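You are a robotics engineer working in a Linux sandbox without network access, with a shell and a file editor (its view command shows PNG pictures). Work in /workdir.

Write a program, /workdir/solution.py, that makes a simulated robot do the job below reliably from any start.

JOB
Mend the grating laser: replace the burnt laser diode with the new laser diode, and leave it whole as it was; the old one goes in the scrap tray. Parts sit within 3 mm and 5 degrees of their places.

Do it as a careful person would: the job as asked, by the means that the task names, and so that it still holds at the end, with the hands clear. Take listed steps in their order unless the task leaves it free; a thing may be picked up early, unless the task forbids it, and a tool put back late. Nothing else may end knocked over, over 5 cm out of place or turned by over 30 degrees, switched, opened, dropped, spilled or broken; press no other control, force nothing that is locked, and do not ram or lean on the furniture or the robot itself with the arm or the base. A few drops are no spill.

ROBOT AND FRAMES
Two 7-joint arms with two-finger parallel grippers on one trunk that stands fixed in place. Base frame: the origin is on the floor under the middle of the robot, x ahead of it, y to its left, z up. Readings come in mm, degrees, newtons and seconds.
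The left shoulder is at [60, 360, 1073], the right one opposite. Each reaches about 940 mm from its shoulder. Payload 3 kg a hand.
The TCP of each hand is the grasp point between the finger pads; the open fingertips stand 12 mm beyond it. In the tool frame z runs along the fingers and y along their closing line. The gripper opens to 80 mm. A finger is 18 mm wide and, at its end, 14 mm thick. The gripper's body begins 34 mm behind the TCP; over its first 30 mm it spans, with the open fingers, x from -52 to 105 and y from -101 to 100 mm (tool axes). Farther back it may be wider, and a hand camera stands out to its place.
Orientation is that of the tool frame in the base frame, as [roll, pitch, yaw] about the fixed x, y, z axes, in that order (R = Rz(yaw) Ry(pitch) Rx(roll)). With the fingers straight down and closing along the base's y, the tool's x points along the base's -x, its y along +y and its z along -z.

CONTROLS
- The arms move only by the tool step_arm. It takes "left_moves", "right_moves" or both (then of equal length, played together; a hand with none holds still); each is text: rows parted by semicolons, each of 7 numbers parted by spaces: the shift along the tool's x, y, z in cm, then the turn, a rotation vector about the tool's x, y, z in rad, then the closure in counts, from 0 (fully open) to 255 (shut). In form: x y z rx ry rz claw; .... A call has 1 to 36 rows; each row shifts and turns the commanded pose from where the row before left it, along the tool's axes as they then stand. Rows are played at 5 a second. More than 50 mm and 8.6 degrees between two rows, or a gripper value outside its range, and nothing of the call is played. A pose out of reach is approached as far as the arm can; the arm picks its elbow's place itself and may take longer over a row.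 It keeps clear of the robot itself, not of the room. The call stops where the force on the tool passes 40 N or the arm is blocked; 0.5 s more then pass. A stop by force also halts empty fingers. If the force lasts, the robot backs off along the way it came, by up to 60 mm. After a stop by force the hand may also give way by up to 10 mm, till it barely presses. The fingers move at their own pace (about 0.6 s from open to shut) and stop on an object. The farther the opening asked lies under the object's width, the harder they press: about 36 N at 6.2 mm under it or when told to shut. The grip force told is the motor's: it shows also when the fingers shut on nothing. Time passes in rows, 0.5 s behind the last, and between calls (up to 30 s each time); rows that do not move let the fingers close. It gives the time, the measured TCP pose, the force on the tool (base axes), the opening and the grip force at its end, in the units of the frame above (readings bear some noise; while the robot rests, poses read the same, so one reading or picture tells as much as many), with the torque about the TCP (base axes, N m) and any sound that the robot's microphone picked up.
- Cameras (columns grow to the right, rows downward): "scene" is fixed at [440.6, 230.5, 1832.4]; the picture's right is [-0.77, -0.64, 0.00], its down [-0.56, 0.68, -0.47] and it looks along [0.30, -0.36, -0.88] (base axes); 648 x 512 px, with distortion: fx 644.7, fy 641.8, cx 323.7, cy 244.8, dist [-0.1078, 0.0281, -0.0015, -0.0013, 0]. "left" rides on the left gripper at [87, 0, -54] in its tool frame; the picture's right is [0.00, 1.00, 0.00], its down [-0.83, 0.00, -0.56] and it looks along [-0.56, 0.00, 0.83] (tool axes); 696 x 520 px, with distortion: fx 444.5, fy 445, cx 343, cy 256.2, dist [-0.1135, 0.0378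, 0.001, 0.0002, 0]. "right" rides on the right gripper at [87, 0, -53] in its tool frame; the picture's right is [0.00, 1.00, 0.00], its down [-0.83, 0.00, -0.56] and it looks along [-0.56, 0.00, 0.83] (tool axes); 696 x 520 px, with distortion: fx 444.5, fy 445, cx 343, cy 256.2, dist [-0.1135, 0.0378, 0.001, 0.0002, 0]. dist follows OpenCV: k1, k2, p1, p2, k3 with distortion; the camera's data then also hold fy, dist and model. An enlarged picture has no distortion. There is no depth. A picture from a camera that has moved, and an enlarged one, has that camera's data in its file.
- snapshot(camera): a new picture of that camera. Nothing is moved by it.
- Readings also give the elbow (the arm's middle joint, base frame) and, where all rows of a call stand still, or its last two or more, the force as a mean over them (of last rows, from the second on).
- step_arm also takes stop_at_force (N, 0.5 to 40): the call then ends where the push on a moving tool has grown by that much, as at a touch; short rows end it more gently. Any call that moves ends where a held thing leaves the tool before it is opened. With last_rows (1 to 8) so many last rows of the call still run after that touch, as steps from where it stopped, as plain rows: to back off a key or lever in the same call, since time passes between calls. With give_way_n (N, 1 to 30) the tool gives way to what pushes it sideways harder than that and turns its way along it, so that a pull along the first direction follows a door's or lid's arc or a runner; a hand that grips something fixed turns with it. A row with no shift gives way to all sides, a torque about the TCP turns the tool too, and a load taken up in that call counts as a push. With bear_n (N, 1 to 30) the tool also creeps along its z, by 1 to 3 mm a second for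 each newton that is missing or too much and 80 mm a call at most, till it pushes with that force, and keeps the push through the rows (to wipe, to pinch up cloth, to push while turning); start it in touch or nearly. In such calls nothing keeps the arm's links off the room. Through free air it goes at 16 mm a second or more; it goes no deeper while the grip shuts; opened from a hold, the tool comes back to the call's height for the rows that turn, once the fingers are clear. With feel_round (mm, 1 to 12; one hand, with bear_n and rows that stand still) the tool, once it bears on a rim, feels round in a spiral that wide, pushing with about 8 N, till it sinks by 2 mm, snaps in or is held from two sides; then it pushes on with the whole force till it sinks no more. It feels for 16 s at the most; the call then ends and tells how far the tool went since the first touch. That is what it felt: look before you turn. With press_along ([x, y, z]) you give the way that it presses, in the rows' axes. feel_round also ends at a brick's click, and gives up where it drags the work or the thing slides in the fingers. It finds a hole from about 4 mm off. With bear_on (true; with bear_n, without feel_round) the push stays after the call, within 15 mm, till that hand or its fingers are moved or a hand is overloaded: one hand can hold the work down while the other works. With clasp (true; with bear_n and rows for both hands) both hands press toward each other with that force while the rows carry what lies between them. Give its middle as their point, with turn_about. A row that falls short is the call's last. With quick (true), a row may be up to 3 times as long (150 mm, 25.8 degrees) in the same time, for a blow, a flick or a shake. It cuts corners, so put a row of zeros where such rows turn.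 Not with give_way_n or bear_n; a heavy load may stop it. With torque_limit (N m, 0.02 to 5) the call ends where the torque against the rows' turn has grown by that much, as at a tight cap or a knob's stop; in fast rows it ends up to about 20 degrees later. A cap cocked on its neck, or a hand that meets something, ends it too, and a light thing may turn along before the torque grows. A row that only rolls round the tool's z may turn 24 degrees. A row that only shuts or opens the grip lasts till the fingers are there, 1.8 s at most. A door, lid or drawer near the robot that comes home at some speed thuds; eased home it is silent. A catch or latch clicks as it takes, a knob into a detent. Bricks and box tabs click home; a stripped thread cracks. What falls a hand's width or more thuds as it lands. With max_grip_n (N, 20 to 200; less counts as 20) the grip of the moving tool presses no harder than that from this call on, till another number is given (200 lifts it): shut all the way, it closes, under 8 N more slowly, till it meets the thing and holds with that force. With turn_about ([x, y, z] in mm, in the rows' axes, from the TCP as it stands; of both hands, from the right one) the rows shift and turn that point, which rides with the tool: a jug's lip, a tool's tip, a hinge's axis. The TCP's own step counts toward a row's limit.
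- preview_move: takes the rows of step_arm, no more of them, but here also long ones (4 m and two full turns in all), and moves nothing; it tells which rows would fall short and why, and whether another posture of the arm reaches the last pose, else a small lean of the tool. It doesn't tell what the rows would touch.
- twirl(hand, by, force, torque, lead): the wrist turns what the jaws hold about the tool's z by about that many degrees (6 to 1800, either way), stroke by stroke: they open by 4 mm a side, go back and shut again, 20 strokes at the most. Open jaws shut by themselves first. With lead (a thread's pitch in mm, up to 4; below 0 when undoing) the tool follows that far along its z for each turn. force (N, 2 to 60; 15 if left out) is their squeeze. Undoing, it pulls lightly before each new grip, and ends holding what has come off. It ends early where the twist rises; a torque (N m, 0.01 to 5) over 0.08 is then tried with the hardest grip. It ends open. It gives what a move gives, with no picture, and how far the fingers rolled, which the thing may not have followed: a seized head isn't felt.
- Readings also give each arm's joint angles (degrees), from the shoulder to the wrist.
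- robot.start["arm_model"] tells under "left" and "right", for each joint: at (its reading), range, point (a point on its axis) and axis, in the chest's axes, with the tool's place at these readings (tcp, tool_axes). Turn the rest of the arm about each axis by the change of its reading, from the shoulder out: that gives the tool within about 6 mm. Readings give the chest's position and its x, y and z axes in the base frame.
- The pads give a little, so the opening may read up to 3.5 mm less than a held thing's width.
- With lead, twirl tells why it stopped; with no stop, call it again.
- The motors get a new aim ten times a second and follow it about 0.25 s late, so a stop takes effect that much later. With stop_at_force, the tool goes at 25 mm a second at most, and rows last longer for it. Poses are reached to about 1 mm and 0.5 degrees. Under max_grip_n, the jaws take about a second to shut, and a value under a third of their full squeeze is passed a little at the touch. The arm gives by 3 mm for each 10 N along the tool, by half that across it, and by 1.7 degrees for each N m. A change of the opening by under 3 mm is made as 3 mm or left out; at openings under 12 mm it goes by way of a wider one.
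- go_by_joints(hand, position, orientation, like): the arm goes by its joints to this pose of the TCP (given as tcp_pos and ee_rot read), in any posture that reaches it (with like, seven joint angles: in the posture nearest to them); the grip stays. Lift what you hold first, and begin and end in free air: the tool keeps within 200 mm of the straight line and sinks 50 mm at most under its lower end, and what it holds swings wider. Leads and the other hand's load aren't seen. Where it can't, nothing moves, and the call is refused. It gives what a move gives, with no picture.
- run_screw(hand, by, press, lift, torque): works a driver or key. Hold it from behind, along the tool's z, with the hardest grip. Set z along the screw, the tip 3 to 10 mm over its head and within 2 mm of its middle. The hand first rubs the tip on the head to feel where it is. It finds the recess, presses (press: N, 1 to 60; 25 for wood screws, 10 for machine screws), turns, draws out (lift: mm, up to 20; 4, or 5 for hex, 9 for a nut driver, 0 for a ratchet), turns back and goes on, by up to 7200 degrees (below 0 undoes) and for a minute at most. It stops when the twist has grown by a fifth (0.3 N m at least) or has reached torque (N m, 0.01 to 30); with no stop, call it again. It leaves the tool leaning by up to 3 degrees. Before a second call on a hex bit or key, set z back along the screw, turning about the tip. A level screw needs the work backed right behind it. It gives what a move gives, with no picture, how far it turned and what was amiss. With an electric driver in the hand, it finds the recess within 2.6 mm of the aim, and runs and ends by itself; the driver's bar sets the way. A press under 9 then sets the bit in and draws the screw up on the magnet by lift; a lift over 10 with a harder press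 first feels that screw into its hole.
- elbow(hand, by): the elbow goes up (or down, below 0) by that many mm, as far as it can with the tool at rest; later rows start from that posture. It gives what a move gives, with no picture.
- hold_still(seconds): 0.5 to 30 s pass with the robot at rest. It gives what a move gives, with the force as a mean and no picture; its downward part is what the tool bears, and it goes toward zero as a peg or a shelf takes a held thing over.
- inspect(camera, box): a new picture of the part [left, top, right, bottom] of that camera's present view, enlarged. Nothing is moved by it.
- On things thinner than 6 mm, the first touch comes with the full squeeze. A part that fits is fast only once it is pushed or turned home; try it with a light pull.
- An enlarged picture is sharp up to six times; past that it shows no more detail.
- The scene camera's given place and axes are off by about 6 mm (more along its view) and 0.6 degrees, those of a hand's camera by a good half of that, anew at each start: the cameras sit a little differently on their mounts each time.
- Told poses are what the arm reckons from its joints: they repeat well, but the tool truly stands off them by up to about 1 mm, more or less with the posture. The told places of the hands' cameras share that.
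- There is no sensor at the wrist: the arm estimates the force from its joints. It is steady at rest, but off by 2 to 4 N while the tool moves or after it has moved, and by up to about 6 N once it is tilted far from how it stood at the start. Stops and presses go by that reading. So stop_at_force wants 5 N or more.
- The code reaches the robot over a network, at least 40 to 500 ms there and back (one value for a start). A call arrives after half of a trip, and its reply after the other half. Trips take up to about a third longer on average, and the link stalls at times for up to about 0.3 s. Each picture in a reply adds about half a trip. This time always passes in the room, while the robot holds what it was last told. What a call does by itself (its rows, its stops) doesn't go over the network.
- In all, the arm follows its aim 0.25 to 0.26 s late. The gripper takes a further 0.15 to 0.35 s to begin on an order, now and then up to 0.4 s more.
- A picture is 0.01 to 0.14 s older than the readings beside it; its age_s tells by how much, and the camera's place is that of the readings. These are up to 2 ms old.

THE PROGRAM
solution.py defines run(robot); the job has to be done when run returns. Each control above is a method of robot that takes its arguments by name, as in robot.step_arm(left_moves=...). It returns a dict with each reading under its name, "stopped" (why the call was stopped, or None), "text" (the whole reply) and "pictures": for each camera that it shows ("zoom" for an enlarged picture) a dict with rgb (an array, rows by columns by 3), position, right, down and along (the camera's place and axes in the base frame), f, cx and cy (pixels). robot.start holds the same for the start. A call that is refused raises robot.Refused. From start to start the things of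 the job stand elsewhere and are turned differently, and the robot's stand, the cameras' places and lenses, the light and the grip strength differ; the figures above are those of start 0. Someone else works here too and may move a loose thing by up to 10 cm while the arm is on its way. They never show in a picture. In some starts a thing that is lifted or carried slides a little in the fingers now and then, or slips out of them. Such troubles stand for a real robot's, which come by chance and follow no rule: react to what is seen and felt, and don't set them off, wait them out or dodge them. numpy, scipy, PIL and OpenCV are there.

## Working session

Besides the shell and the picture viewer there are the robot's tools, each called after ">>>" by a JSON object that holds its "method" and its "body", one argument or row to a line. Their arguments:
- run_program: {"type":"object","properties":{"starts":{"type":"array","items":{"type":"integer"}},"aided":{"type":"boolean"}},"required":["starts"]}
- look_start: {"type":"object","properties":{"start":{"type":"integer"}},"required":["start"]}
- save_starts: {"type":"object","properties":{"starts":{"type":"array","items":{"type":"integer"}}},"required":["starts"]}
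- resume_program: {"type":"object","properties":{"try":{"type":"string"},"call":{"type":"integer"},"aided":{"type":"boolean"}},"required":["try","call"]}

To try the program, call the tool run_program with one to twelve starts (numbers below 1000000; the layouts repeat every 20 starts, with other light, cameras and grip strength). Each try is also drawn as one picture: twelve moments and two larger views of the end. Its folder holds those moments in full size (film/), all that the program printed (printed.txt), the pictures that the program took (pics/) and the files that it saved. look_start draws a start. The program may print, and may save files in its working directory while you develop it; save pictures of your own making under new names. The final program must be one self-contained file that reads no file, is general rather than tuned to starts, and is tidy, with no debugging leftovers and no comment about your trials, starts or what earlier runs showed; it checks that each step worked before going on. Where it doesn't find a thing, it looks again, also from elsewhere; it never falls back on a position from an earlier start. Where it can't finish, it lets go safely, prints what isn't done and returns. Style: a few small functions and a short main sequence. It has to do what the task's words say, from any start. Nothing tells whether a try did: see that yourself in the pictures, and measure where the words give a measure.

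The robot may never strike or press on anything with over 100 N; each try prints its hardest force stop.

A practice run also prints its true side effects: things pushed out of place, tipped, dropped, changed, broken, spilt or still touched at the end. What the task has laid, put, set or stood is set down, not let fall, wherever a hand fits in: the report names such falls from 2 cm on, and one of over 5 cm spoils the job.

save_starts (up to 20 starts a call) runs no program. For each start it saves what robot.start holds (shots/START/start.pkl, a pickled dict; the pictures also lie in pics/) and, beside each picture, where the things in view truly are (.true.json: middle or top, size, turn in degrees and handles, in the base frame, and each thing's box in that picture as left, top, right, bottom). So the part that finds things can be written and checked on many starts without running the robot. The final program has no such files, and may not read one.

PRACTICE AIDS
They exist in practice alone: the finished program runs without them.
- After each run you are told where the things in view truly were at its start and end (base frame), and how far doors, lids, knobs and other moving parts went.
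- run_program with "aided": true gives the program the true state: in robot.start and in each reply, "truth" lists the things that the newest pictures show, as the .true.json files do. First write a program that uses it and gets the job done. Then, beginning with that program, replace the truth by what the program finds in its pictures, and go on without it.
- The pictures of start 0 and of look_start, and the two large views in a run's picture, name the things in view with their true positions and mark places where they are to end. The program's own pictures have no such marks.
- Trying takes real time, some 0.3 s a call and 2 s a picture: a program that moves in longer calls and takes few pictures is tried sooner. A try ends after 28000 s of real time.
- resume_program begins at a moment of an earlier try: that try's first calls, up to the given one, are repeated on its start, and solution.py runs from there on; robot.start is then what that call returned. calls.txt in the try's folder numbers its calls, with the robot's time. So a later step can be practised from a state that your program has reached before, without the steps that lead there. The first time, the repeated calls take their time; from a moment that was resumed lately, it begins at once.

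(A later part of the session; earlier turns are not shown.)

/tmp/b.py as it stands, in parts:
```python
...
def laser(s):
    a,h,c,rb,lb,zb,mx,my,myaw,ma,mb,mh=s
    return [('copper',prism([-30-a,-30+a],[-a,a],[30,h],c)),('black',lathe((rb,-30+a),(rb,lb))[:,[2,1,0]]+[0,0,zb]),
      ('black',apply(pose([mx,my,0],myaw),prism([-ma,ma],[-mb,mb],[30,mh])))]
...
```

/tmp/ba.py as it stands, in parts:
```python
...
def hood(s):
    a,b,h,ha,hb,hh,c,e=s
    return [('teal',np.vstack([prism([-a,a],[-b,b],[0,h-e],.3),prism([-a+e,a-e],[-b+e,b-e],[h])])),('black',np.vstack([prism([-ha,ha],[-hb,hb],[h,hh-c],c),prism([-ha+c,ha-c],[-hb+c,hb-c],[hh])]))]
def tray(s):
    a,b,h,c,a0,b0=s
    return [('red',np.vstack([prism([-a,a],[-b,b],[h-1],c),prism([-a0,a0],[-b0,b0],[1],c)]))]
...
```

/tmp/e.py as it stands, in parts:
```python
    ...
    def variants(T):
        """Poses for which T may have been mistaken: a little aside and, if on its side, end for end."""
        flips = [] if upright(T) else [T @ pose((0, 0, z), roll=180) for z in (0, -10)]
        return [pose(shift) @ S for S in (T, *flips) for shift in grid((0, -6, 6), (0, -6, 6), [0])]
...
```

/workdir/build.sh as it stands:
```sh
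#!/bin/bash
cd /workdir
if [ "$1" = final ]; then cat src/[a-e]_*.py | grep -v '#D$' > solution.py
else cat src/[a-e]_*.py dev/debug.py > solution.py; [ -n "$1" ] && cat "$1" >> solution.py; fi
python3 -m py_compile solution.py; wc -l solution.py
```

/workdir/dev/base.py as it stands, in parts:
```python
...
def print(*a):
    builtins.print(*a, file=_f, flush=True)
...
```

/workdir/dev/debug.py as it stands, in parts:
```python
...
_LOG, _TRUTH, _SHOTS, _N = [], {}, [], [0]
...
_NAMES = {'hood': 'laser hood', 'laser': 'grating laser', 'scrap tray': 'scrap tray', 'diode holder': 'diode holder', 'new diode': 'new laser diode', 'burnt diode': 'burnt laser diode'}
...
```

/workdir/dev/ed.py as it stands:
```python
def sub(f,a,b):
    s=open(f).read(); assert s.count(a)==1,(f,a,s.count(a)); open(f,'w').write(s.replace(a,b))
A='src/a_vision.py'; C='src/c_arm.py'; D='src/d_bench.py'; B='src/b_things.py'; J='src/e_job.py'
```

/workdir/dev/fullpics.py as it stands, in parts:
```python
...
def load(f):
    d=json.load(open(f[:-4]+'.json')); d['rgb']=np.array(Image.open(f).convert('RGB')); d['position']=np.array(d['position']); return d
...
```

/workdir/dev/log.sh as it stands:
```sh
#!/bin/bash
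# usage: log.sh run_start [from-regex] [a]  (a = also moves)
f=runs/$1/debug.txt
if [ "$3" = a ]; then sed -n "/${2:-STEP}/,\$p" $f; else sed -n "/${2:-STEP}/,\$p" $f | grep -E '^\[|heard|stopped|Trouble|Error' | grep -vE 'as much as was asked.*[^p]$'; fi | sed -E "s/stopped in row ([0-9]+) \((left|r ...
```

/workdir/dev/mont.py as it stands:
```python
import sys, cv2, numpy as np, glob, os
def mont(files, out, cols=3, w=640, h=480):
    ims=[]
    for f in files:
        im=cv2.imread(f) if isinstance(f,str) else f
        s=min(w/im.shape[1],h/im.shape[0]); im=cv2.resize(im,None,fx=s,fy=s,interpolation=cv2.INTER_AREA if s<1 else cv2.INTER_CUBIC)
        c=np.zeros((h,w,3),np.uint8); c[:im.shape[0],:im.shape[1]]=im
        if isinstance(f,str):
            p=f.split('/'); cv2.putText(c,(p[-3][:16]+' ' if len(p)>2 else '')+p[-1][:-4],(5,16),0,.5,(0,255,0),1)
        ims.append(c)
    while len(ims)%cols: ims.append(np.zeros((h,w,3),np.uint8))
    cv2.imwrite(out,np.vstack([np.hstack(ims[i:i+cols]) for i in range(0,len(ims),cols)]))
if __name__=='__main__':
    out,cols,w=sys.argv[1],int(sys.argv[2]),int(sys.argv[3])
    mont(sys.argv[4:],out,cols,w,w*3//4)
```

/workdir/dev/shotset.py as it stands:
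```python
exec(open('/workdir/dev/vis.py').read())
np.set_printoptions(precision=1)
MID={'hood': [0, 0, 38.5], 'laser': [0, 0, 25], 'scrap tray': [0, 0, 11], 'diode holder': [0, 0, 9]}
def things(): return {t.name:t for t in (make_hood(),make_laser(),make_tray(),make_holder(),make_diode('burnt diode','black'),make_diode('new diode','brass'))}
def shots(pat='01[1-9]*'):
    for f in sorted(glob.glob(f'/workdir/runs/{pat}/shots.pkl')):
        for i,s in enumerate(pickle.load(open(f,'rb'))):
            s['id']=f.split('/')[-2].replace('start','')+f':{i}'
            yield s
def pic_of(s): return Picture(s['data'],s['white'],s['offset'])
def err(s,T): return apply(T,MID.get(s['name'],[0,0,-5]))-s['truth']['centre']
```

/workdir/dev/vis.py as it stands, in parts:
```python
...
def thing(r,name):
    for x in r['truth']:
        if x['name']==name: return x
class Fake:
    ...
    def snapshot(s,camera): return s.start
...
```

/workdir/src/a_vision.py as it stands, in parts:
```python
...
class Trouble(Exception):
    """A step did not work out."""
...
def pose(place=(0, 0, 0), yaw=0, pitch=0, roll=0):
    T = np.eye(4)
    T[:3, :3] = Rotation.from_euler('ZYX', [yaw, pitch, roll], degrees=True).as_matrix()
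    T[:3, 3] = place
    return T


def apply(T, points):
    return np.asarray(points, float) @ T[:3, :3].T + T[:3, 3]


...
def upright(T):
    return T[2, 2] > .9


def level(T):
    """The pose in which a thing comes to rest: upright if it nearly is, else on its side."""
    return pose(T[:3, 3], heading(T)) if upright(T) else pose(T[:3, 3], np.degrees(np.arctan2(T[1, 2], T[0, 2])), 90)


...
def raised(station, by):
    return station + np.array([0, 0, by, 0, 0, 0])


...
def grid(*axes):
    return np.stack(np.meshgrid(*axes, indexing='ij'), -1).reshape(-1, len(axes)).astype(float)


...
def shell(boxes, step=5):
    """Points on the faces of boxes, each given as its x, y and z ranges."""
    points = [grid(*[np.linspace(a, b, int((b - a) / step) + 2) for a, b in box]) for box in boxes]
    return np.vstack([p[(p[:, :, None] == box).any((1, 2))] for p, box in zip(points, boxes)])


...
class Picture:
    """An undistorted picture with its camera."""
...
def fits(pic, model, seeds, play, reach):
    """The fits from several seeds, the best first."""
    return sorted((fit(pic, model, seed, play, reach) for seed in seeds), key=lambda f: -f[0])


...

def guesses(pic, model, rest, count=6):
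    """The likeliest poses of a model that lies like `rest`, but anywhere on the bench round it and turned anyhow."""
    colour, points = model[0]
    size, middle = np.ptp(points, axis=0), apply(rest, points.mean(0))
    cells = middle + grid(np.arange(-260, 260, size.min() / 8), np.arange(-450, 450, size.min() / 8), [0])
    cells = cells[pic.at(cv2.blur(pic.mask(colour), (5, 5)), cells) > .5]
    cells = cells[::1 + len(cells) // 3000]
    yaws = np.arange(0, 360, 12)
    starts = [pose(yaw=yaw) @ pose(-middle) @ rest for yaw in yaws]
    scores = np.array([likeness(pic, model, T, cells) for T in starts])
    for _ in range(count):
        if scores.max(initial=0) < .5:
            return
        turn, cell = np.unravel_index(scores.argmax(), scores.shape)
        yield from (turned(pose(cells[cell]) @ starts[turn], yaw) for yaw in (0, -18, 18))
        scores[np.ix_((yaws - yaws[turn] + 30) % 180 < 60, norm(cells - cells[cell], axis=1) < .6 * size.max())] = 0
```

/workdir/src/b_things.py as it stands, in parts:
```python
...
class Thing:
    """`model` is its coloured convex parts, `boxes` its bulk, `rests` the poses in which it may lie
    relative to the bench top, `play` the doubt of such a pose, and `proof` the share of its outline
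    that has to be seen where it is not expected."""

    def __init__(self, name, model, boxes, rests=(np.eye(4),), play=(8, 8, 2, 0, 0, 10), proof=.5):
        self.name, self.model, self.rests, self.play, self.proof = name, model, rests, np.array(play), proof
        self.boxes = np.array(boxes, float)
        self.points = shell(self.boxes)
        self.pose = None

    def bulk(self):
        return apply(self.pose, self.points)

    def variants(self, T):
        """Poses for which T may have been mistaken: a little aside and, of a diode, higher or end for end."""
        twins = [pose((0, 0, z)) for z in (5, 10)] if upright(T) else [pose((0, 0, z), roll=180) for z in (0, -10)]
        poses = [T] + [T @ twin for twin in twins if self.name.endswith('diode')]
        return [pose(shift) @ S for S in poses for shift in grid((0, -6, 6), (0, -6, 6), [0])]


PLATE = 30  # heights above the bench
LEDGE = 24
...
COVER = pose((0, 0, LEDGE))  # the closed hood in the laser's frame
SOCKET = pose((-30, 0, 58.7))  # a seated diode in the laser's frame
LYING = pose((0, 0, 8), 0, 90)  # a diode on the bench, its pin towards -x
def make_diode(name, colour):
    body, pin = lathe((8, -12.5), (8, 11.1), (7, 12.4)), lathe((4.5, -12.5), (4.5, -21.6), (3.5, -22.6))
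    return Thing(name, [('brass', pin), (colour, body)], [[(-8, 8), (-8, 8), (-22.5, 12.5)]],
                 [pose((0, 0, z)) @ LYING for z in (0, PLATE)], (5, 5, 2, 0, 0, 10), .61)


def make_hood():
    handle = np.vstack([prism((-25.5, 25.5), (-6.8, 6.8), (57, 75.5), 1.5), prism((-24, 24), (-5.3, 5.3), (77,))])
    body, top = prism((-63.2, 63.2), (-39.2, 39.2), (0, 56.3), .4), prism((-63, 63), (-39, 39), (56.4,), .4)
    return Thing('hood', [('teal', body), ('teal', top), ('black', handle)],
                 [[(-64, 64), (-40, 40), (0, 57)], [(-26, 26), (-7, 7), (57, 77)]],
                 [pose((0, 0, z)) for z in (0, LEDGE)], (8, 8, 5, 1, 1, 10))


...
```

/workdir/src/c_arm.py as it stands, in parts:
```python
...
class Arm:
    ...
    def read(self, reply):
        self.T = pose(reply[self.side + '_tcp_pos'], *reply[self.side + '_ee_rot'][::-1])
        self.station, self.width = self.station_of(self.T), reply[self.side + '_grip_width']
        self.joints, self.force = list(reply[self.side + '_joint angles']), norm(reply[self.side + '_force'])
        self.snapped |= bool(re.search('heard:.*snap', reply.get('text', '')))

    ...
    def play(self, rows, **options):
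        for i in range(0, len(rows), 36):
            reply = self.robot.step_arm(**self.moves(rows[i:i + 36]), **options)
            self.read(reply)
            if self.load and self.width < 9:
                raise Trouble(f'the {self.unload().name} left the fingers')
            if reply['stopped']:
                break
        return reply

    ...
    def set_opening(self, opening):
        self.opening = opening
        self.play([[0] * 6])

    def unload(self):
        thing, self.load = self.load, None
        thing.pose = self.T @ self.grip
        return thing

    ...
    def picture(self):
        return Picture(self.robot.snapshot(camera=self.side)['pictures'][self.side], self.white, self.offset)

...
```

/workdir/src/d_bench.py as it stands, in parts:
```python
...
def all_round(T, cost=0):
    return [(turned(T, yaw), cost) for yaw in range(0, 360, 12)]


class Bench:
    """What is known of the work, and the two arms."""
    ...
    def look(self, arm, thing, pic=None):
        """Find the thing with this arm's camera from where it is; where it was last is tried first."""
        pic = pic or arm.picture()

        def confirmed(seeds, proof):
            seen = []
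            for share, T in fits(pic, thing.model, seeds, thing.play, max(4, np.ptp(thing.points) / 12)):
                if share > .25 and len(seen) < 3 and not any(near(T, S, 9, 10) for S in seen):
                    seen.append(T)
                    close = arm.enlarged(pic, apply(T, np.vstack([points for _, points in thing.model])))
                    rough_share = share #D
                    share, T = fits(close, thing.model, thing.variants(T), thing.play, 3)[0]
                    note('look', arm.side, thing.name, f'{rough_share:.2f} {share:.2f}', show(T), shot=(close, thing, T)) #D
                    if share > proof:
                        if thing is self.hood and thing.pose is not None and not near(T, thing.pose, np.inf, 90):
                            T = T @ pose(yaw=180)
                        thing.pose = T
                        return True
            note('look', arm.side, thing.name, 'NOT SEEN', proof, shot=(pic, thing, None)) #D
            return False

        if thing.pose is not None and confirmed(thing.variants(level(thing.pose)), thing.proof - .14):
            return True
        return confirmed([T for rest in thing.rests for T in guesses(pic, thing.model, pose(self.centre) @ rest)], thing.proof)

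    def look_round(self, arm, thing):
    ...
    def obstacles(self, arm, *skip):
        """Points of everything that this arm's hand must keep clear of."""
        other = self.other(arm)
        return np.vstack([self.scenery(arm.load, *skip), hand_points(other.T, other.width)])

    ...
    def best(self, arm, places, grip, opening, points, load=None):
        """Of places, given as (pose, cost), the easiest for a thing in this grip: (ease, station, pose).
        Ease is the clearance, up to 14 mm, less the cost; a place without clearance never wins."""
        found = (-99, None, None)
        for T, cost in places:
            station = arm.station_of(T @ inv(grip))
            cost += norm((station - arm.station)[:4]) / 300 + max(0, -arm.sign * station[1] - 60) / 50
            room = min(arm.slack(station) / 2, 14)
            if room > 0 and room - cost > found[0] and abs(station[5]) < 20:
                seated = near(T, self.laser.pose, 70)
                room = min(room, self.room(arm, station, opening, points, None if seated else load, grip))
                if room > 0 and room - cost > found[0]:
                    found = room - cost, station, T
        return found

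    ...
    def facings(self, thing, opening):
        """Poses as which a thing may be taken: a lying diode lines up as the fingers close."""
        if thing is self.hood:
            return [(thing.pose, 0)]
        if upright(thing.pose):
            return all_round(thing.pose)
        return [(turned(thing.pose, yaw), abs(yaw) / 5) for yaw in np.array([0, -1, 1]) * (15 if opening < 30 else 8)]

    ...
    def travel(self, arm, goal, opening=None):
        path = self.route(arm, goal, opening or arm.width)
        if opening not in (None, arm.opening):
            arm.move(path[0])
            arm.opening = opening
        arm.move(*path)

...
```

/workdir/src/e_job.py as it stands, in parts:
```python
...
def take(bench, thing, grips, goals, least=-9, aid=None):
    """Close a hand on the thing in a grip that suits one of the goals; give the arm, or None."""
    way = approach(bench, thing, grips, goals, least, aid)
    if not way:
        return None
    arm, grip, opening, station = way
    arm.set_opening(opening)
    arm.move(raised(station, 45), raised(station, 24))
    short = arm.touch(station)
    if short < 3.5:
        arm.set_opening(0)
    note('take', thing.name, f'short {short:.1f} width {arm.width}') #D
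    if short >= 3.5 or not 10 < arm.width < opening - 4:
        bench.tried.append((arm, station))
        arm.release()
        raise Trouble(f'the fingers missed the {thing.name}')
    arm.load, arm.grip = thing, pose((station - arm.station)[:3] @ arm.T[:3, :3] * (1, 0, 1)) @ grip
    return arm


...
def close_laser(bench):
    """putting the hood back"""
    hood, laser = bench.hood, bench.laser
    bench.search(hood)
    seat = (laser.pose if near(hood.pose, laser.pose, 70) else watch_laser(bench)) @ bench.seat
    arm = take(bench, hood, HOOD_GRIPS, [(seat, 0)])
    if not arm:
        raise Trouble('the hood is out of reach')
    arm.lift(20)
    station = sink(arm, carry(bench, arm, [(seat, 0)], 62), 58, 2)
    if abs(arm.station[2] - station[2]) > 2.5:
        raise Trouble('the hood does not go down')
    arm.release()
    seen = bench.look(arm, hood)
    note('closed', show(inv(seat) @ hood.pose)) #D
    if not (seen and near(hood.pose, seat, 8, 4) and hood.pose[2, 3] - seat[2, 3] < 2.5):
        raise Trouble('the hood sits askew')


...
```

>>> {"method": "run_program", "body": {
  "starts": [8,9,11,16,19,18],
  "aided": true
}}

```text
start 8: the program ran to its end; ended at 351 s after 220 calls; force stops 0; side effects: none; picture: runs/020_start8/film.png
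truly, at the start (base frame, mm): grating laser middle [758.0, 10.0, 895.0], turned -92.0 degrees; laser hood middle [757.0, 10.0, 932.0], turned -92.0 degrees; new laser diode middle [768.0, 155.0, 878.0], turned 73.0 degrees; ecdl scrap top [641.0, 15.0, 874.0], turned -90.0 degrees; ball driver middle [697.0, 313.0, 881.0], turned 80.0 degrees; diode holder middle [640.0, 118.0, 879.0], turned -90.0 degrees; white lint-free cloth middle [782.0, -198.0, 871.0], its own corners [[665.0, -329.0, 874.0], [904.0, -317.0, 871.0], [894.0, -75.0, 871.0], [655.0, -87.0, 871.0]], 100% lying open; scrap tray middle [641.0, 15.0, 881.0], turned -90.0 degrees
truly, at the end (base frame, mm): grating laser middle [758.0, 10.0, 895.0], turned -92.0 degrees; laser hood middle [743.0, -201.0, 909.0], turned -91.0 degrees; new laser diode middle [768.0, 155.0, 878.0], turned 73.0 degrees; burnt laser diode middle [760.0, 40.0, 932.0], turned -91.0 degrees; ecdl scrap top [641.0, 15.0, 874.0], turned -90.0 degrees; diode holder middle [640.0, 118.0, 879.0], turned -90.0 degrees; ball driver middle [697.0, 313.0, 881.0], turned 80.0 degrees; scrap tray middle [641.0, 15.0, 881.0], turned -90.0 degrees
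truly, parts that move: top tool cabinet drawer slides from 0 (shut) to 445 (open) mm: 0 at the start, 0 to 0 on the way, 0 at the end; second tool cabinet drawer slides from 0 (shut) to 445 (open) mm: 0 at the start, 0 to 0 on the way, 0 at the end
scrap_burnt_diode: the burnt diode left the fingers
scrap_burnt_diode: the burnt diode is nowhere to be seen
scrap_burnt_diode: the burnt diode is nowhere to be seen
scrap_burnt_diode: the burnt diode is nowhere to be seen
scrap_burnt_diode: the burnt diode is nowhere to be seen
scrap_burnt_diode: the burnt diode is nowhere to be seen
Not done: putting the burnt diode in the scrap tray, fitting the new diode, putting the hood back

start 9: the program ran to its end; ended at 381 s after 241 calls; force stops 0; side effects: none; picture: runs/020_start9/film.png
truly, at the start (base frame, mm): grating laser middle [775.0, 12.0, 895.0], turned -94.0 degrees; laser hood middle [774.0, 12.0, 932.0], turned -94.0 degrees; new laser diode middle [700.0, 155.0, 878.0], turned 37.0 degrees; ecdl scrap top [621.0, -12.0, 874.0], turned -165.0 degrees; ball driver middle [647.0, 313.0, 881.0], turned 80.0 degrees; white lint-free cloth middle [732.0, -198.0, 871.0], its own corners [[615.0, -329.0, 874.0], [854.0, -317.0, 871.0], [844.0, -75.0, 871.0], [605.0, -87.0, 871.0]], 100% lying open; diode holder middle [590.0, 118.0, 879.0], turned -90.0 degrees; scrap tray middle [621.0, -12.0, 881.0], turned -165.0 degrees; cap middle [970.0, 300.0, 999.0], turned 0.0 degrees; laser leaflet middle [962.0, -71.0, 1003.0], turned -91.0 degrees; lab bottle middle [970.0, 300.0, 938.0], turned 0.0 degrees
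truly, at the end (base frame, mm): grating laser middle [775.0, 12.0, 895.0], turned -94.0 degrees; laser hood middle [774.0, -198.0, 909.0], turned -94.0 degrees; new laser diode middle [700.0, 155.0, 878.0], turned 37.0 degrees; burnt laser diode middle [777.0, 41.0, 932.0], turned -93.0 degrees; ecdl scrap top [621.0, -12.0, 874.0], turned -165.0 degrees; ball driver middle [647.0, 313.0, 881.0], turned 80.0 degrees; diode holder middle [590.0, 118.0, 879.0], turned -90.0 degrees; scrap tray middle [621.0, -12.0, 881.0], turned -165.0 degrees
truly, parts that move: top tool cabinet drawer slides from 0 (shut) to 445 (open) mm: 0 at the start, 0 to 0 on the way, 0 at the end; second tool cabinet drawer slides from 0 (shut) to 445 (open) mm: 0 at the start, 0 to 0 on the way, 0 at the end
open_laser: the hood left the fingers
scrap_burnt_diode: the burnt diode left the fingers
scrap_burnt_diode: the burnt diode is nowhere to be seen
scrap_burnt_diode: the burnt diode is nowhere to be seen
scrap_burnt_diode: the burnt diode is nowhere to be seen
scrap_burnt_diode: the burnt diode is nowhere to be seen
scrap_burnt_diode: the burnt diode is nowhere to be seen
Not done: putting the burnt diode in the scrap tray, fitting the new diode, putting the hood back

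start 11: the program ran to its end; ended at 247 s after 141 calls; force stops 0; side effects: none; picture: runs/020_start11/film.png
truly, at the start (base frame, mm): grating laser middle [766.0, 10.0, 895.0], turned -97.0 degrees; laser hood middle [765.0, 10.0, 932.0], turned -97.0 degrees; new laser diode middle [656.0, 16.0, 878.0], turned -22.0 degrees; ecdl scrap top [573.0, 30.0, 874.0], turned 140.0 degrees; scrap tray middle [573.0, 30.0, 881.0], turned 140.0 degrees; white lint-free cloth middle [732.0, -198.0, 871.0], its own corners [[615.0, -329.0, 874.0], [854.0, -317.0, 871.0], [844.0, -75.0, 871.0], [605.0, -87.0, 871.0]], 100% lying open; ball driver middle [647.0, 313.0, 881.0], turned 80.0 degrees; diode holder middle [590.0, 118.0, 879.0], turned -90.0 degrees
truly, at the end (base frame, mm): grating laser middle [766.0, 10.0, 895.0], turned -97.0 degrees; laser hood middle [793.0, -62.0, 928.0], turned -74.0 degrees; new laser diode middle [656.0, 16.0, 878.0], turned -22.0 degrees; burnt laser diode middle [770.0, 39.0, 924.0], turned -97.0 degrees; ecdl scrap top [573.0, 30.0, 874.0], turned 140.0 degrees; ball driver middle [647.0, 313.0, 881.0], turned 80.0 degrees; diode holder middle [590.0, 118.0, 879.0], turned -90.0 degrees; scrap tray middle [573.0, 30.0, 881.0], turned 140.0 degrees
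truly, parts that move: top tool cabinet drawer slides from 0 (shut) to 445 (open) mm: 0 at the start, 0 to 0 on the way, 0 at the end; second tool cabinet drawer slides from 0 (shut) to 445 (open) mm: 0 at the start, 0 to 0 on the way, 0 at the end
open_laser: the hood left the fingers
open_laser: the hood is nowhere to be seen
open_laser: the hood is nowhere to be seen
open_laser: the hood is nowhere to be seen
open_laser: the hood is nowhere to be seen
open_laser: the hood is nowhere to be seen
Not done: taking the hood off, putting the burnt diode in the scrap tray, fitting the new diode, putting the hood back

start 16: the program ran to its end; ended at 389 s after 229 calls; force stops 0; side effects: none; picture: runs/020_start16/film.png
truly, at the start (base frame, mm): grating laser middle [731.0, -49.0, 895.0], turned -93.0 degrees; laser hood middle [730.0, -49.0, 932.0], turned -93.0 degrees; new laser diode middle [691.0, 86.0, 878.0], turned 140.0 degrees; ecdl scrap top [591.0, -35.0, 874.0], turned -90.0 degrees; ball driver middle [647.0, 263.0, 881.0], turned 80.0 degrees; diode holder middle [590.0, 68.0, 879.0], turned -90.0 degrees; white lint-free cloth middle [732.0, -248.0, 871.0], its own corners [[615.0, -379.0, 874.0], [854.0, -367.0, 871.0], [844.0, -125.0, 871.0], [605.0, -137.0, 871.0]], 100% lying open; scrap tray middle [591.0, -35.0, 881.0], turned -90.0 degrees; cap middle [970.0, 250.0, 999.0], turned 0.0 degrees; laser leaflet middle [981.0, -137.0, 1003.0], turned -91.0 degrees; lab bottle middle [970.0, 250.0, 938.0], turned 0.0 degrees; top tool cabinet drawer middle [732.0, -190.0, 744.0], slid to 0.0 (shut 0.0, open 445.0)
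truly, at the end (base frame, mm): grating laser middle [731.0, -49.0, 895.0], turned -93.0 degrees; laser hood middle [745.0, -279.0, 909.0], turned -93.0 degrees; new laser diode middle [691.0, 86.0, 878.0], turned 140.0 degrees; burnt laser diode middle [733.0, -20.0, 932.0], turned -93.0 degrees; ecdl scrap top [591.0, -35.0, 874.0], turned -90.0 degrees; diode holder middle [590.0, 68.0, 879.0], turned -90.0 degrees; ball driver middle [647.0, 263.0, 881.0], turned 80.0 degrees; scrap tray middle [591.0, -35.0, 881.0], turned -90.0 degrees
truly, parts that move: top tool cabinet drawer slides from 0 (shut) to 445 (open) mm: 0 at the start, 0 to 0 on the way, 0 at the end; second tool cabinet drawer slides from 0 (shut) to 445 (open) mm: 0 at the start, 0 to 0 on the way, 0 at the end
scrap_burnt_diode: the burnt diode left the fingers
scrap_burnt_diode: the burnt diode is nowhere to be seen
scrap_burnt_diode: the burnt diode is nowhere to be seen
scrap_burnt_diode: the burnt diode is nowhere to be seen
scrap_burnt_diode: the burnt diode is nowhere to be seen
scrap_burnt_diode: the burnt diode is nowhere to be seen
Not done: putting the burnt diode in the scrap tray, fitting the new diode, putting the hood back

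start 19: the program ran to its end; ended at 430 s after 218 calls; force stops 0; side effects: none; picture: runs/020_start19/film.png
truly, at the start (base frame, mm): grating laser middle [769.0, 84.0, 895.0], turned -90.0 degrees; laser hood middle [767.0, 85.0, 932.0], turned -90.0 degrees; new laser diode middle [657.0, 166.0, 878.0], turned -102.0 degrees; ecdl scrap top [581.0, 82.0, 874.0], turned 170.0 degrees; white lint-free cloth middle [732.0, -148.0, 871.0], its own corners [[615.0, -279.0, 874.0], [854.0, -267.0, 871.0], [844.0, -25.0, 871.0], [605.0, -37.0, 871.0]], 100% lying open; ball driver middle [647.0, 363.0, 881.0], turned 80.0 degrees; diode holder middle [590.0, 168.0, 879.0], turned -90.0 degrees; scrap tray middle [581.0, 82.0, 881.0], turned 170.0 degrees; laser leaflet middle [980.0, -48.0, 1003.0], turned -89.0 degrees; top tool cabinet drawer middle [732.0, -90.0, 744.0], slid to 0.0 (shut 0.0, open 445.0)
truly, at the end (base frame, mm): grating laser middle [769.0, 85.0, 895.0], turned -90.0 degrees; laser hood middle [740.0, -127.0, 909.0], turned -65.0 degrees; new laser diode middle [657.0, 166.0, 878.0], turned -102.0 degrees; burnt laser diode middle [769.0, 114.0, 932.0], turned -90.0 degrees; ecdl scrap top [581.0, 82.0, 874.0], turned 170.0 degrees; ball driver middle [647.0, 363.0, 881.0], turned 80.0 degrees; diode holder middle [590.0, 168.0, 879.0], turned -90.0 degrees; scrap tray middle [581.0, 82.0, 881.0], turned 170.0 degrees
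truly, parts that move: top tool cabinet drawer slides from 0 (shut) to 445 (open) mm: 0 at the start, 0 to 0 on the way, 0 at the end; second tool cabinet drawer slides from 0 (shut) to 445 (open) mm: 0 at the start, 0 to 0 on the way, 0 at the end
scrap_burnt_diode: the burnt diode left the fingers
scrap_burnt_diode: the burnt diode is nowhere to be seen
scrap_burnt_diode: the burnt diode is nowhere to be seen
scrap_burnt_diode: the burnt diode is nowhere to be seen
scrap_burnt_diode: the burnt diode is nowhere to be seen
scrap_burnt_diode: the burnt diode is nowhere to be seen
Not done: putting the burnt diode in the scrap tray, fitting the new diode, putting the hood back

start 18: the program ran to its end; ended at 482 s after 220 calls; force stops 0; side effects: ecdl burnt on the floor; picture: runs/020_start18/film.png
truly, at the start (base frame, mm): grating laser middle [795.0, -117.0, 895.0], turned -144.0 degrees; laser hood middle [794.0, -116.0, 932.0], turned -144.0 degrees; new laser diode middle [641.0, -77.0, 878.0], turned 119.0 degrees; ecdl scrap top [640.0, -163.0, 874.0], turned 84.0 degrees; ball driver middle [697.0, 163.0, 881.0], turned 80.0 degrees; diode holder middle [640.0, -32.0, 879.0], turned -90.0 degrees; scrap tray middle [640.0, -163.0, 881.0], turned 84.0 degrees; cap middle [1020.0, 150.0, 999.0], turned 0.0 degrees; lab bottle middle [1020.0, 150.0, 938.0], turned 0.0 degrees; white lint-free cloth middle [782.0, -348.0, 871.0], its own corners [[665.0, -479.0, 874.0], [904.0, -467.0, 871.0], [894.0, -225.0, 871.0], [655.0, -237.0, 871.0]], 100% lying open
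truly, at the end (base frame, mm): grating laser middle [795.0, -117.0, 895.0], turned -144.0 degrees; laser hood middle [750.0, -325.0, 909.0], turned -144.0 degrees; new laser diode middle [641.0, -77.0, 878.0], turned 119.0 degrees; ecdl scrap top [640.0, -163.0, 874.0], turned 84.0 degrees; ball driver middle [697.0, 163.0, 881.0], turned 80.0 degrees; diode holder middle [640.0, -32.0, 879.0], turned -90.0 degrees; scrap tray middle [640.0, -163.0, 881.0], turned 84.0 degrees
truly, parts that move: top tool cabinet drawer slides from 0 (shut) to 445 (open) mm: 0 at the start, 0 to 0 on the way, 0 at the end; second tool cabinet drawer slides from 0 (shut) to 445 (open) mm: 0 at the start, 0 to 0 on the way, 0 at the end
scrap_burnt_diode: the burnt diode left the fingers
scrap_burnt_diode: the burnt diode is nowhere to be seen
scrap_burnt_diode: the burnt diode is nowhere to be seen
scrap_burnt_diode: the burnt diode is nowhere to be seen
scrap_burnt_diode: the burnt diode is nowhere to be seen
scrap_burnt_diode: the burnt diode is nowhere to be seen
Not done: putting the burnt diode in the scrap tray, fitting the new diode, putting the hood back
```

```bash
cd /workdir; for s in 9 11; do W=175 dev/log.sh 020_start$s 'take hood' a | head -9; done; grep -hE "DROP|TRUE" runs/020_start{8,9,16,19,18}/debug.txt | uniq -f1 | cut -c1-100 | head -20; for s in 8 9 16 19 18; do grep -hE "\] (hold|way burnt|take burnt)" runs/020_start$s/debug.txt | tail -3 | cut -c1-130; done; W=150 dev/log.sh 020_start11 'STEP open_laser 1' | head -12; ls runs/020_start11/film
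```

```text
[22] take hood short -0.7 width 13.9 
[23] grip hood 0.57 [1.5 0. -0.1] yaw -0.1 z [-0.002, 0.004, 1.0] ERR [1.6 -1.4 -2.1] ty -94.0 s05
 <24> r t 36.7 n 7 [775.7 12.3 978.7] [179.6 19.5 -94.5] F [-0.3 -1.6 -3.4] w 13.9 J [20 51 7 58 13 62 -67] 
 <25> r t 37.8 n 7 [775.8 12.4 1011.1] [179.7 19.5 -94.4] F [1.5 -1. 1.3] w 0.0 J [20 50 7 55 13 66 -66] stopped in row 4 (right hand): the held thing left the tool; the comma
[25] TROUBLE the hood left the fingers 
 <26> r t 39.0 n 3 [775.8 12.3 1010.8] [179.6 19.5 -94.5] F [1.2 -0.3 0.9] w 0.0 J [20 50 7 55 13 66 -66] 
 <27> r t 43.6 n 20 [512.3 -220. 1200.1] [179.9 8.2 -137.9] F [0.2 -0.8 -0.4] w 79.6 J [15 -20 0 123 4 70 -28] 
[27] STEP open_laser 1 
[28] look right hood NOT SEEN 0.36 s06
[22] take hood short -0.4 width 14.1 
[23] grip hood 0.66 [-1.3 -0. -0.2] yaw 0.0 z [0.002, 0.002, 1.0] ERR [0.7 -3.2 -2. ] ty -97.0 s05
 <24> r t 36.1 n 7 [765.8 9. 978.8] [-179.9 19.4 -96.7] F [0. 1.1 -3.8] w 13.8 J [21 47 5 66 15 58 -66] 
 <25> r t 38.1 n 7 [765.9 8.4 1027.2] [-179.9 19.4 -96.7] F [1.3 0.6 -0.6] w 14.1 J [21 45 5 62 14 64 -64] 
[25] carry hood 12.5 [781. -222.4 944.3 83.2 20.1 0.1] 
 <26> r t 39.6 n 14 [772.1 -79.9 1007.3] [-179.7 19.8 -96.6] F [-0.1 1.4 -0.8] w 0.0 J [15 39 4 75 18 59 -74] stopped in row 5 (right hand): the held thing left the tool; the 
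[26] TROUBLE the hood left the fingers 
 <27> r t 40.8 n 3 [772.1 -80.1 1007.4] [-179.7 19.8 -96.6] F [0.5 1.2 -0.6] w 0.0 J [15 39 4 75 18 59 -74] 
 <28> r t 45.8 n 19 [502. -224.6 1200.7] [-179.8 8. -137.9] F [2.6 0. -0.2] w 79.7 J [15 -22 0 125 4 70 -28] 
[71] DROP 0 
[75] TRUE burnt [-28.9   0.1  63.1] -91.0 2 
[104] TRUE burnt [-30.3  -1.5  63.6] -91.0 2 
[133] TRUE burnt [-30.2  -1.8  64. ] -91.0 2 
[162] TRUE burnt [-30.3  -1.9  64.1] -91.0 2 
[191] TRUE burnt [-30.1  -1.8  64. ] -91.0 2 
[220] TRUE burnt [-30.   -1.9  64.3] -91.0 2 
[84] DROP 0 
[88] TRUE burnt [-29.2  -0.2  62.9] -93.0 2 
[117] TRUE burnt [-27.5  -1.4  62.8] -93.0 2 
[149] TRUE burnt [-27.5  -1.2  62.7] -93.0 2 
[181] TRUE burnt [-27.3  -1.3  62.5] -93.0 2 
[210] TRUE burnt [-27.5  -1.   62.5] -93.0 2 
[77] DROP 0 
[81] TRUE burnt [-28.2   0.6  62.3] -93.0 6 
[111] TRUE burnt [-26.6   0.9  62.6] -93.0 6 
[141] TRUE burnt [-26.4   0.6  62.7] -93.0 6 
[170] TRUE burnt [-26.2   0.6  63.1] -93.0 6 
[200] TRUE burnt [-26.1   0.7  63.1] -93.0 6 
[229] TRUE burnt [-25.6  -0.3  63.6] -93.0 6 
[55] way burnt diode left 6.7 [760.5  49.3 933.3 -92.2  44.    0. ] 25 87 
[59] take burnt diode short 0.1 width 14.8 
[63] hold right 6.8 [735.8   3.8 913.8 108.2  30.    0. ] short 0.1 
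[67] way burnt diode left 4.7 [777.5  50.1 933.5 -94.6  44.    0. ] 25 81 
[71] take burnt diode short 0.0 width 14.8 
[76] hold right 4.5 [751.8   5.4 914.  106.3  30.    0. ] short 0.9 
[61] way burnt diode left 6.2 [732.9 -10.9 933.4 -92.9  44.    0. ] 25 93 
[65] take burnt diode short -0.3 width 14.7 
[69] hold right 6.1 [707.1 -54.7 914.6  96.4  30.   -0. ] short 0.7 
[55] way burnt diode left 3.6 [765.8 122.9 932.8 -75.6  44.   -0. ] 25 82 
[59] take burnt diode short -0.8 width 15.1 
[63] hold right 3.2 [745.   77.1 916.2 120.2  30.  -14. ] short 1.3 
[59] way burnt diode left -5.4 [815.1 -92.  933.4 -60.7  44.    0. ] 25 63 
[63] take burnt diode short 0.5 width 14.7 
[67] hold right 1.8 [ 806.5 -139.1  917.   125.4   30.   -14. ] short 0.5 
[28] STEP open_laser 1 
[30] look right hood 0.28 0.21 [758.2 -91.1 928.4] yaw 91.9 z [0.001, 0.001, 1.0] ERR [-34.7 -29. 38.9] ty -74.0 tilt 16 s06
[30] look right hood NOT SEEN 0.36 s07
[31] look right hood 0.30 0.25 [787.2 -74.3 897.5] yaw 93.6 z [0.006, -0.002, 1.0] ERR [-5.6 -12.4 8. ] ty -74.0 tilt 16 s08
[31] look right hood NOT SEEN 0.5 s09
[33] look left hood NOT SEEN 0.36 s10
[34] look left hood 0.29 0.30 [967. -17.8 872.5] yaw -136.9 z [-0.013, 0.01, 1.0] ERR [173.5 44.5 -17. ] ty -74.0 tilt 16 s11
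[35] look left hood 0.29 0.22 [943.2 15.6 894.1] yaw -138.1 z [0.004, 0.001, 1.0] ERR [150.3 77.6 4.6] ty -74.0 tilt 16 s12
[36] look left hood 0.26 0.15 [782.4 -42.9 894.5] yaw 39.8 z [-0.002, -0.003, 1.0] ERR [-10.7 19. 5. ] ty -74.0 tilt 16 s13
[36] look left hood NOT SEEN 0.5 s14
[40] look right hood 0.27 0.16 [761.4 -64.3 932.4] yaw 93.7 z [0.001, 0.0, 1.0] ERR [-31.5 -2.3 42.9] ty -74.0 tilt 16 s15
[40] look right hood NOT SEEN 0.36 s16
00_0s.png
01_17s.png
02_32s.png
03_52s.png
04_73s.png
05_92s.png
06_105s.png
07_131s.png
08_161s.png
09_194s.png
10_221s.png
11_247s.png
```

```bash
cd /workdir; python3 dev/mont.py /tmp/m.jpg 3 500 runs/020_start11/shot007.jpg runs/020_start11/shot010.jpg runs/020_start11/shot016.jpg runs/020_start11/film/04_73s.png $(ls runs/020_start16/shot0{17,18}.jpg)
```

```text
(no output)
```

View /tmp/m.jpg

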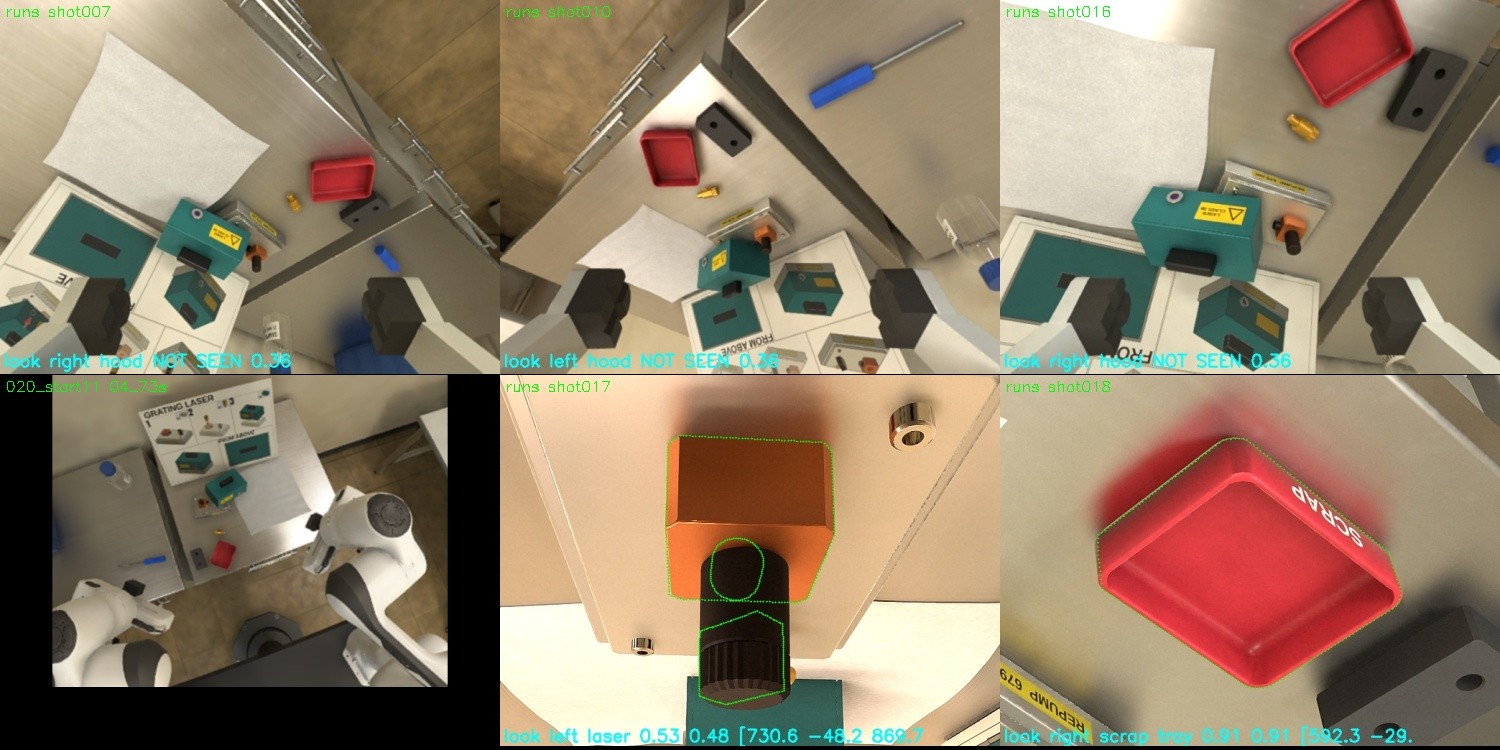

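```bash
cd /workdir; export OMP_NUM_THREADS=1 OPENBLAS_NUM_THREADS=1; cp -r src /tmp/src_020; python3 - <<'E'
exec(open('dev/ed.py').read())
sub(A,'''def guesses(pic, model, rest, count=6):
    """The likeliest poses of a model that lies like `rest`, but anywhere on the bench round it and turned anyhow."""''',
'''def guesses(pic, model, rest, span, count):
    """The likeliest poses of a model that lies like `rest`, but shifted within `span` and turned anyhow."""''')
sub(A,"grid(np.arange(-260, 260, size.min() / 8), np.arange(-450, 450, size.min() / 8), [0])","grid(*[np.arange(-s, s, size.min() / 8) for s in span], [0])")
sub(B,'''    """`model` is its coloured convex parts, `boxes` its bulk, `rests` the poses in which it may lie
    relative to the bench top, `play` the doubt of such a pose, and `proof` the share of its outline
    that has to be seen where it is not expected."""

    def __init__(self, name, model, boxes, rests=(np.eye(4),), play=(8, 8, 2, 0, 0, 10), proof=.5):
        self.name, self.model, self.rests, self.play, self.proof = name, model, rests, np.array(play), proof
        self.boxes = np.array(boxes, float)
        self.points = shell(self.boxes)
        self.pose = None
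''','''    """`model` is its coloured convex parts, `boxes` its bulk, `rests` the poses in which it may lie
    relative to the bench top, `tumbles` those after a fall, `play` the doubt of a pose, and `proof`
    the share of its outline that has to be seen where it is not expected."""

    def __init__(self, name, model, boxes, rests=(np.eye(4),), tumbles=(), play=(8, 8, 2, 0, 0, 10), proof=.5):
        self.name, self.model, self.rests, self.tumbles, self.proof = name, model, rests, tumbles, proof
        self.play, self.boxes = np.array(play), np.array(boxes, float)
        self.points = shell(self.boxes)
        self.pose, self.fallen = None, False
''')
sub(B,"""                 [pose((0, 0, z)) @ LYING for z in (0, PLATE)], (5, 5, 2, 0, 0, 10), .61)""",
"""                 [pose((0, 0, z)) @ LYING for z in (0, PLATE)],
                 [pose((0, 0, z), 0, pitch) @ LYING for z, pitch in product((8, 38), (-25, 0, 25))], (5, 5, 2, 0, 0, 10), .61)""")
sub(B,"""                 [pose((0, 0, z)) for z in (0, LEDGE)], (8, 8, 5, 1, 1, 10))""",
"""                 [pose((0, 0, z)) for z in (0, LEDGE)],
                 [pose((0, 0, 20), 0, pitch, roll) for pitch, roll in product((0, 18), (0, -20, 20))], (8, 8, 5, 1, 1, 10))""")
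sub(C,"""                raise Trouble(f'the {self.unload().name} left the fingers')
""","""                self.load.fallen = True
                raise Trouble(f'the {self.unload().name} left the fingers')
""")
sub(C,"        thing.pose = self.T @ self.grip\n","        thing.pose = level(self.T @ self.grip)\n")
sub(D,"""        pic = pic or arm.picture()

        def confirmed(seeds, proof):
            seen = []
            for share, T in fits(pic, thing.model, seeds, thing.play, max(4, np.ptp(thing.points) / 12)):""",
"""        pic = pic or arm.picture()
        play = thing.play + np.multiply(thing.fallen, (0, 0, 4, 8, 8, 0))

        def around(place, rests, span, count):
            return [T for rest in rests for T in guesses(pic, thing.model, pose([*place, self.height]) @ rest, span, count)]

        def confirmed(seeds, proof):
            seen = []
            for share, T in fits(pic, thing.model, seeds, play, max(4, np.ptp(thing.points) / 12)):""")
sub(D,"thing.variants(T), thing.play, 3)[0]","thing.variants(T), play, 3)[0]")
sub(D,"""        if thing.pose is not None and confirmed(thing.variants(level(thing.pose)), thing.proof - .14):
            return True
        return confirmed([T for rest in thing.rests for T in guesses(pic, thing.model, pose(self.centre) @ rest)], thing.proof)
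""","""        seeds = [] if thing.pose is None else thing.variants(thing.pose)
        if thing.fallen:
            seeds += around(thing.pose[:2, 3], thing.tumbles, (80, 80), 2)
            seeds += [] if thing is self.hood else thing.variants(self.laser.pose @ SOCKET)
        if seeds and confirmed(seeds, thing.proof - (.05 if thing.fallen else .14)):
            return True
        return confirmed(around(self.centre[:2], thing.rests, (260, 450), 6), thing.proof)
""")
sub(D,"            return all_round(thing.pose)\n","            return all_round(level(thing.pose))\n")
sub(D,"abs(station[5]) < 20","abs(station[5]) < 30")
sub(J,"    arm.load, arm.grip = thing, pose(","    thing.fallen = False\n    arm.load, arm.grip = thing, pose(")
sub(J,"""        raise Trouble('the hood sits askew')""","""        hood.fallen = True
        raise Trouble('the hood sits askew')""")
E
cat dev/fullpics.py | head -30; cat > dev/fallen.py <<'E'
exec(open('/workdir/dev/vis.py').read())
# usage: fallen.py run thing x y z yaw [lx ly lyaw]
run,name=sys.argv[1:3]; v=list(map(float,sys.argv[3:]))
S=[s for s in pickle.load(open(f'/workdir/runs/{run}/shots.pkl','rb')) if s['T'] is None and s['name']==name]
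rb=Fake(int(run.split('start')[1])%20); b=Bench(rb); thing=[t for t in b.things if t.name==name][0]
if len(v)>4: b.laser.pose=pose([v[4],v[5],870],v[6]); b.centre=b.laser.pose[:3,3]-(50,0,0)
arm=b.arms[0]; arm.enlarged=lambda pic,pts: pic
def note(*a,shot=None):
    if shot and shot[2] is not None: print('   ',*a[3:], apply(shot[2],[0,0,38.5 if name=='hood' else -5])-s['truth']['centre'], 'tilt %.0f'%np.degrees(np.arccos(shot[2][2,2])), s['truth']['tilt'])
seen=set()
for s in S:
    if s['call'] in seen or len(seen)>=4: continue
    seen.add(s['call']); t=time.time()
    thing.pose=pose(v[:3],v[3]); thing.fallen=True
    print(s['call'],b.look(arm,thing,Picture(s['data'],s['white'],s['offset'])),'%.1fs'%(time.time()-t))
E
python3 dev/fallen.py 020_start11 hood 772 -80 935 -97; python3 dev/fallen.py 020_start16 'burnt diode' 733 -20 959 -93 731 -49 -93
```

```text
exec(open('/workdir/dev/shotset.py').read())
from PIL import Image
def load(f):
    d=json.load(open(f[:-4]+'.json')); d['rgb']=np.array(Image.open(f).convert('RGB')); d['position']=np.array(d['position']); return d
def fullpics(pat='01[1-9]*'):
    for run in sorted(glob.glob(f'/workdir/runs/{pat}')):
        st=int(run.split('start')[-1]); white={}
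        for f in sorted(glob.glob(run+'/pics/*_left.png')+glob.glob(run+'/pics/*_right.png')):
            n=f.split('/')[-1]
            if n.startswith('000'): continue
            side=n[4:-4]; d=load(f)
            if side not in white: white[side]=Picture(d).white
            yield run.split('/')[-1]+':'+n[:-4], st, Picture(d,white[side])
    0.86 0.87 [785.92 -56.69 889.03] yaw -72.1 z [0.203, -0.172, 0.964] [ 0.74 -1.32 -1.86] tilt 15 16
30 True 2.2s
    0.86 0.87 [785.92 -56.69 889.03] yaw -72.1 z [0.203, -0.172, 0.964] [ 0.74 -1.32 -1.86] tilt 15 16
31 True 1.8s
    0.66 0.72 [791.19 -60.58 882.23] yaw 106.0 z [0.196, -0.169, 0.966] [ 5.74 -5.07 -8.58] tilt 15 16
33 True 1.9s
    0.66 0.72 [791.19 -60.58 882.23] yaw 106.0 z [0.196, -0.169, 0.966] [ 5.74 -5.07 -8.58] tilt 15 16
36 True 1.7s
    0.68 0.68 [735.17 -17.35 934.56] yaw -93.1 z [0.04, -0.075, 0.996] [ 1.97  3.02 -2.42] tilt 5 6
87 True 2.2s
    0.68 0.68 [735.17 -17.35 934.56] yaw -93.1 z [0.04, -0.075, 0.996] [ 1.97  3.02 -2.42] tilt 5 6
90 True 1.8s
    0.72 0.75 [722.36 -13.55 948.36] yaw -92.1 z [-0.022, -0.037, 0.999] [-10.53   6.64  11.36] tilt 2 6
92 True 1.9s
    0.72 0.75 [722.36 -13.55 948.36] yaw -92.1 z [-0.022, -0.037, 0.999] [-10.53   6.64  11.36] tilt 2 6
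95 True 1.8s
```

```bash
cd /workdir; cat > dev/drop.py <<'E'

# ---- practice of the recovery: let things go over the laser
_carry = carry
_left = {'hood': 4, 'burnt diode': 2, 'new diode': 2}
_rng = []
def carry(bench, arm, goals, above):
    thing = arm.load
    if not _rng: _rng.append(np.random.default_rng(int(abs(bench.laser.pose[0, 3] * 1000))))
    rng = _rng[0]
    if _left[thing.name] and (thing is not bench.new or upright(goals[0][0])):
        _left[thing.name] -= 1
        if thing is bench.hood:
            d = rng.uniform(10, 125); u = (goals[0][0] - bench.laser.pose)[:2, 3]
            goals = [(pose([*(u * d / norm(u)), 0]) @ bench.laser.pose @ COVER, 0)]; up = 56
        else:
            d = rng.uniform(5, 55); u = (bench.tray.pose - bench.laser.pose @ SOCKET)[:2, 3] + rng.uniform(-60, 60, 2)
            goals = all_round(pose([*(u * d / norm(u)), 0]) @ bench.laser.pose @ SOCKET); up = 30
        ease, station, goal = bench.best(arm, goals, arm.grip, arm.width + 9, bench.obstacles(arm, bench.laser, bench.burnt), arm.load)
        if goal is not None:
            bench.travel(arm, raised(station, up))
            note('DROP', thing.name, round(d))
            arm.set_opening(arm.width + 8); arm.play([[0] * 6] * 2); arm.load.fallen = True
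            raise Trouble(f'the {arm.unload().name} left the fingers')
    return _carry(bench, arm, goals, above)
_regroup = regroup
def regroup(bench):
    """regroup"""
    _regroup(bench)
    for thing in bench.things:
        if thing.fallen:
            for a in bench.arms: a.robot.snapshot(camera=a.side)
            t = _TRUTH.get(_NAMES[thing.name])
            if t: note('TRUE', thing.name, apply(inv(bench.laser.pose), t['centre']), t['yaw'], t['tilt'])
E
./build.sh dev/drop.py
```

```text
1230 solution.py
```

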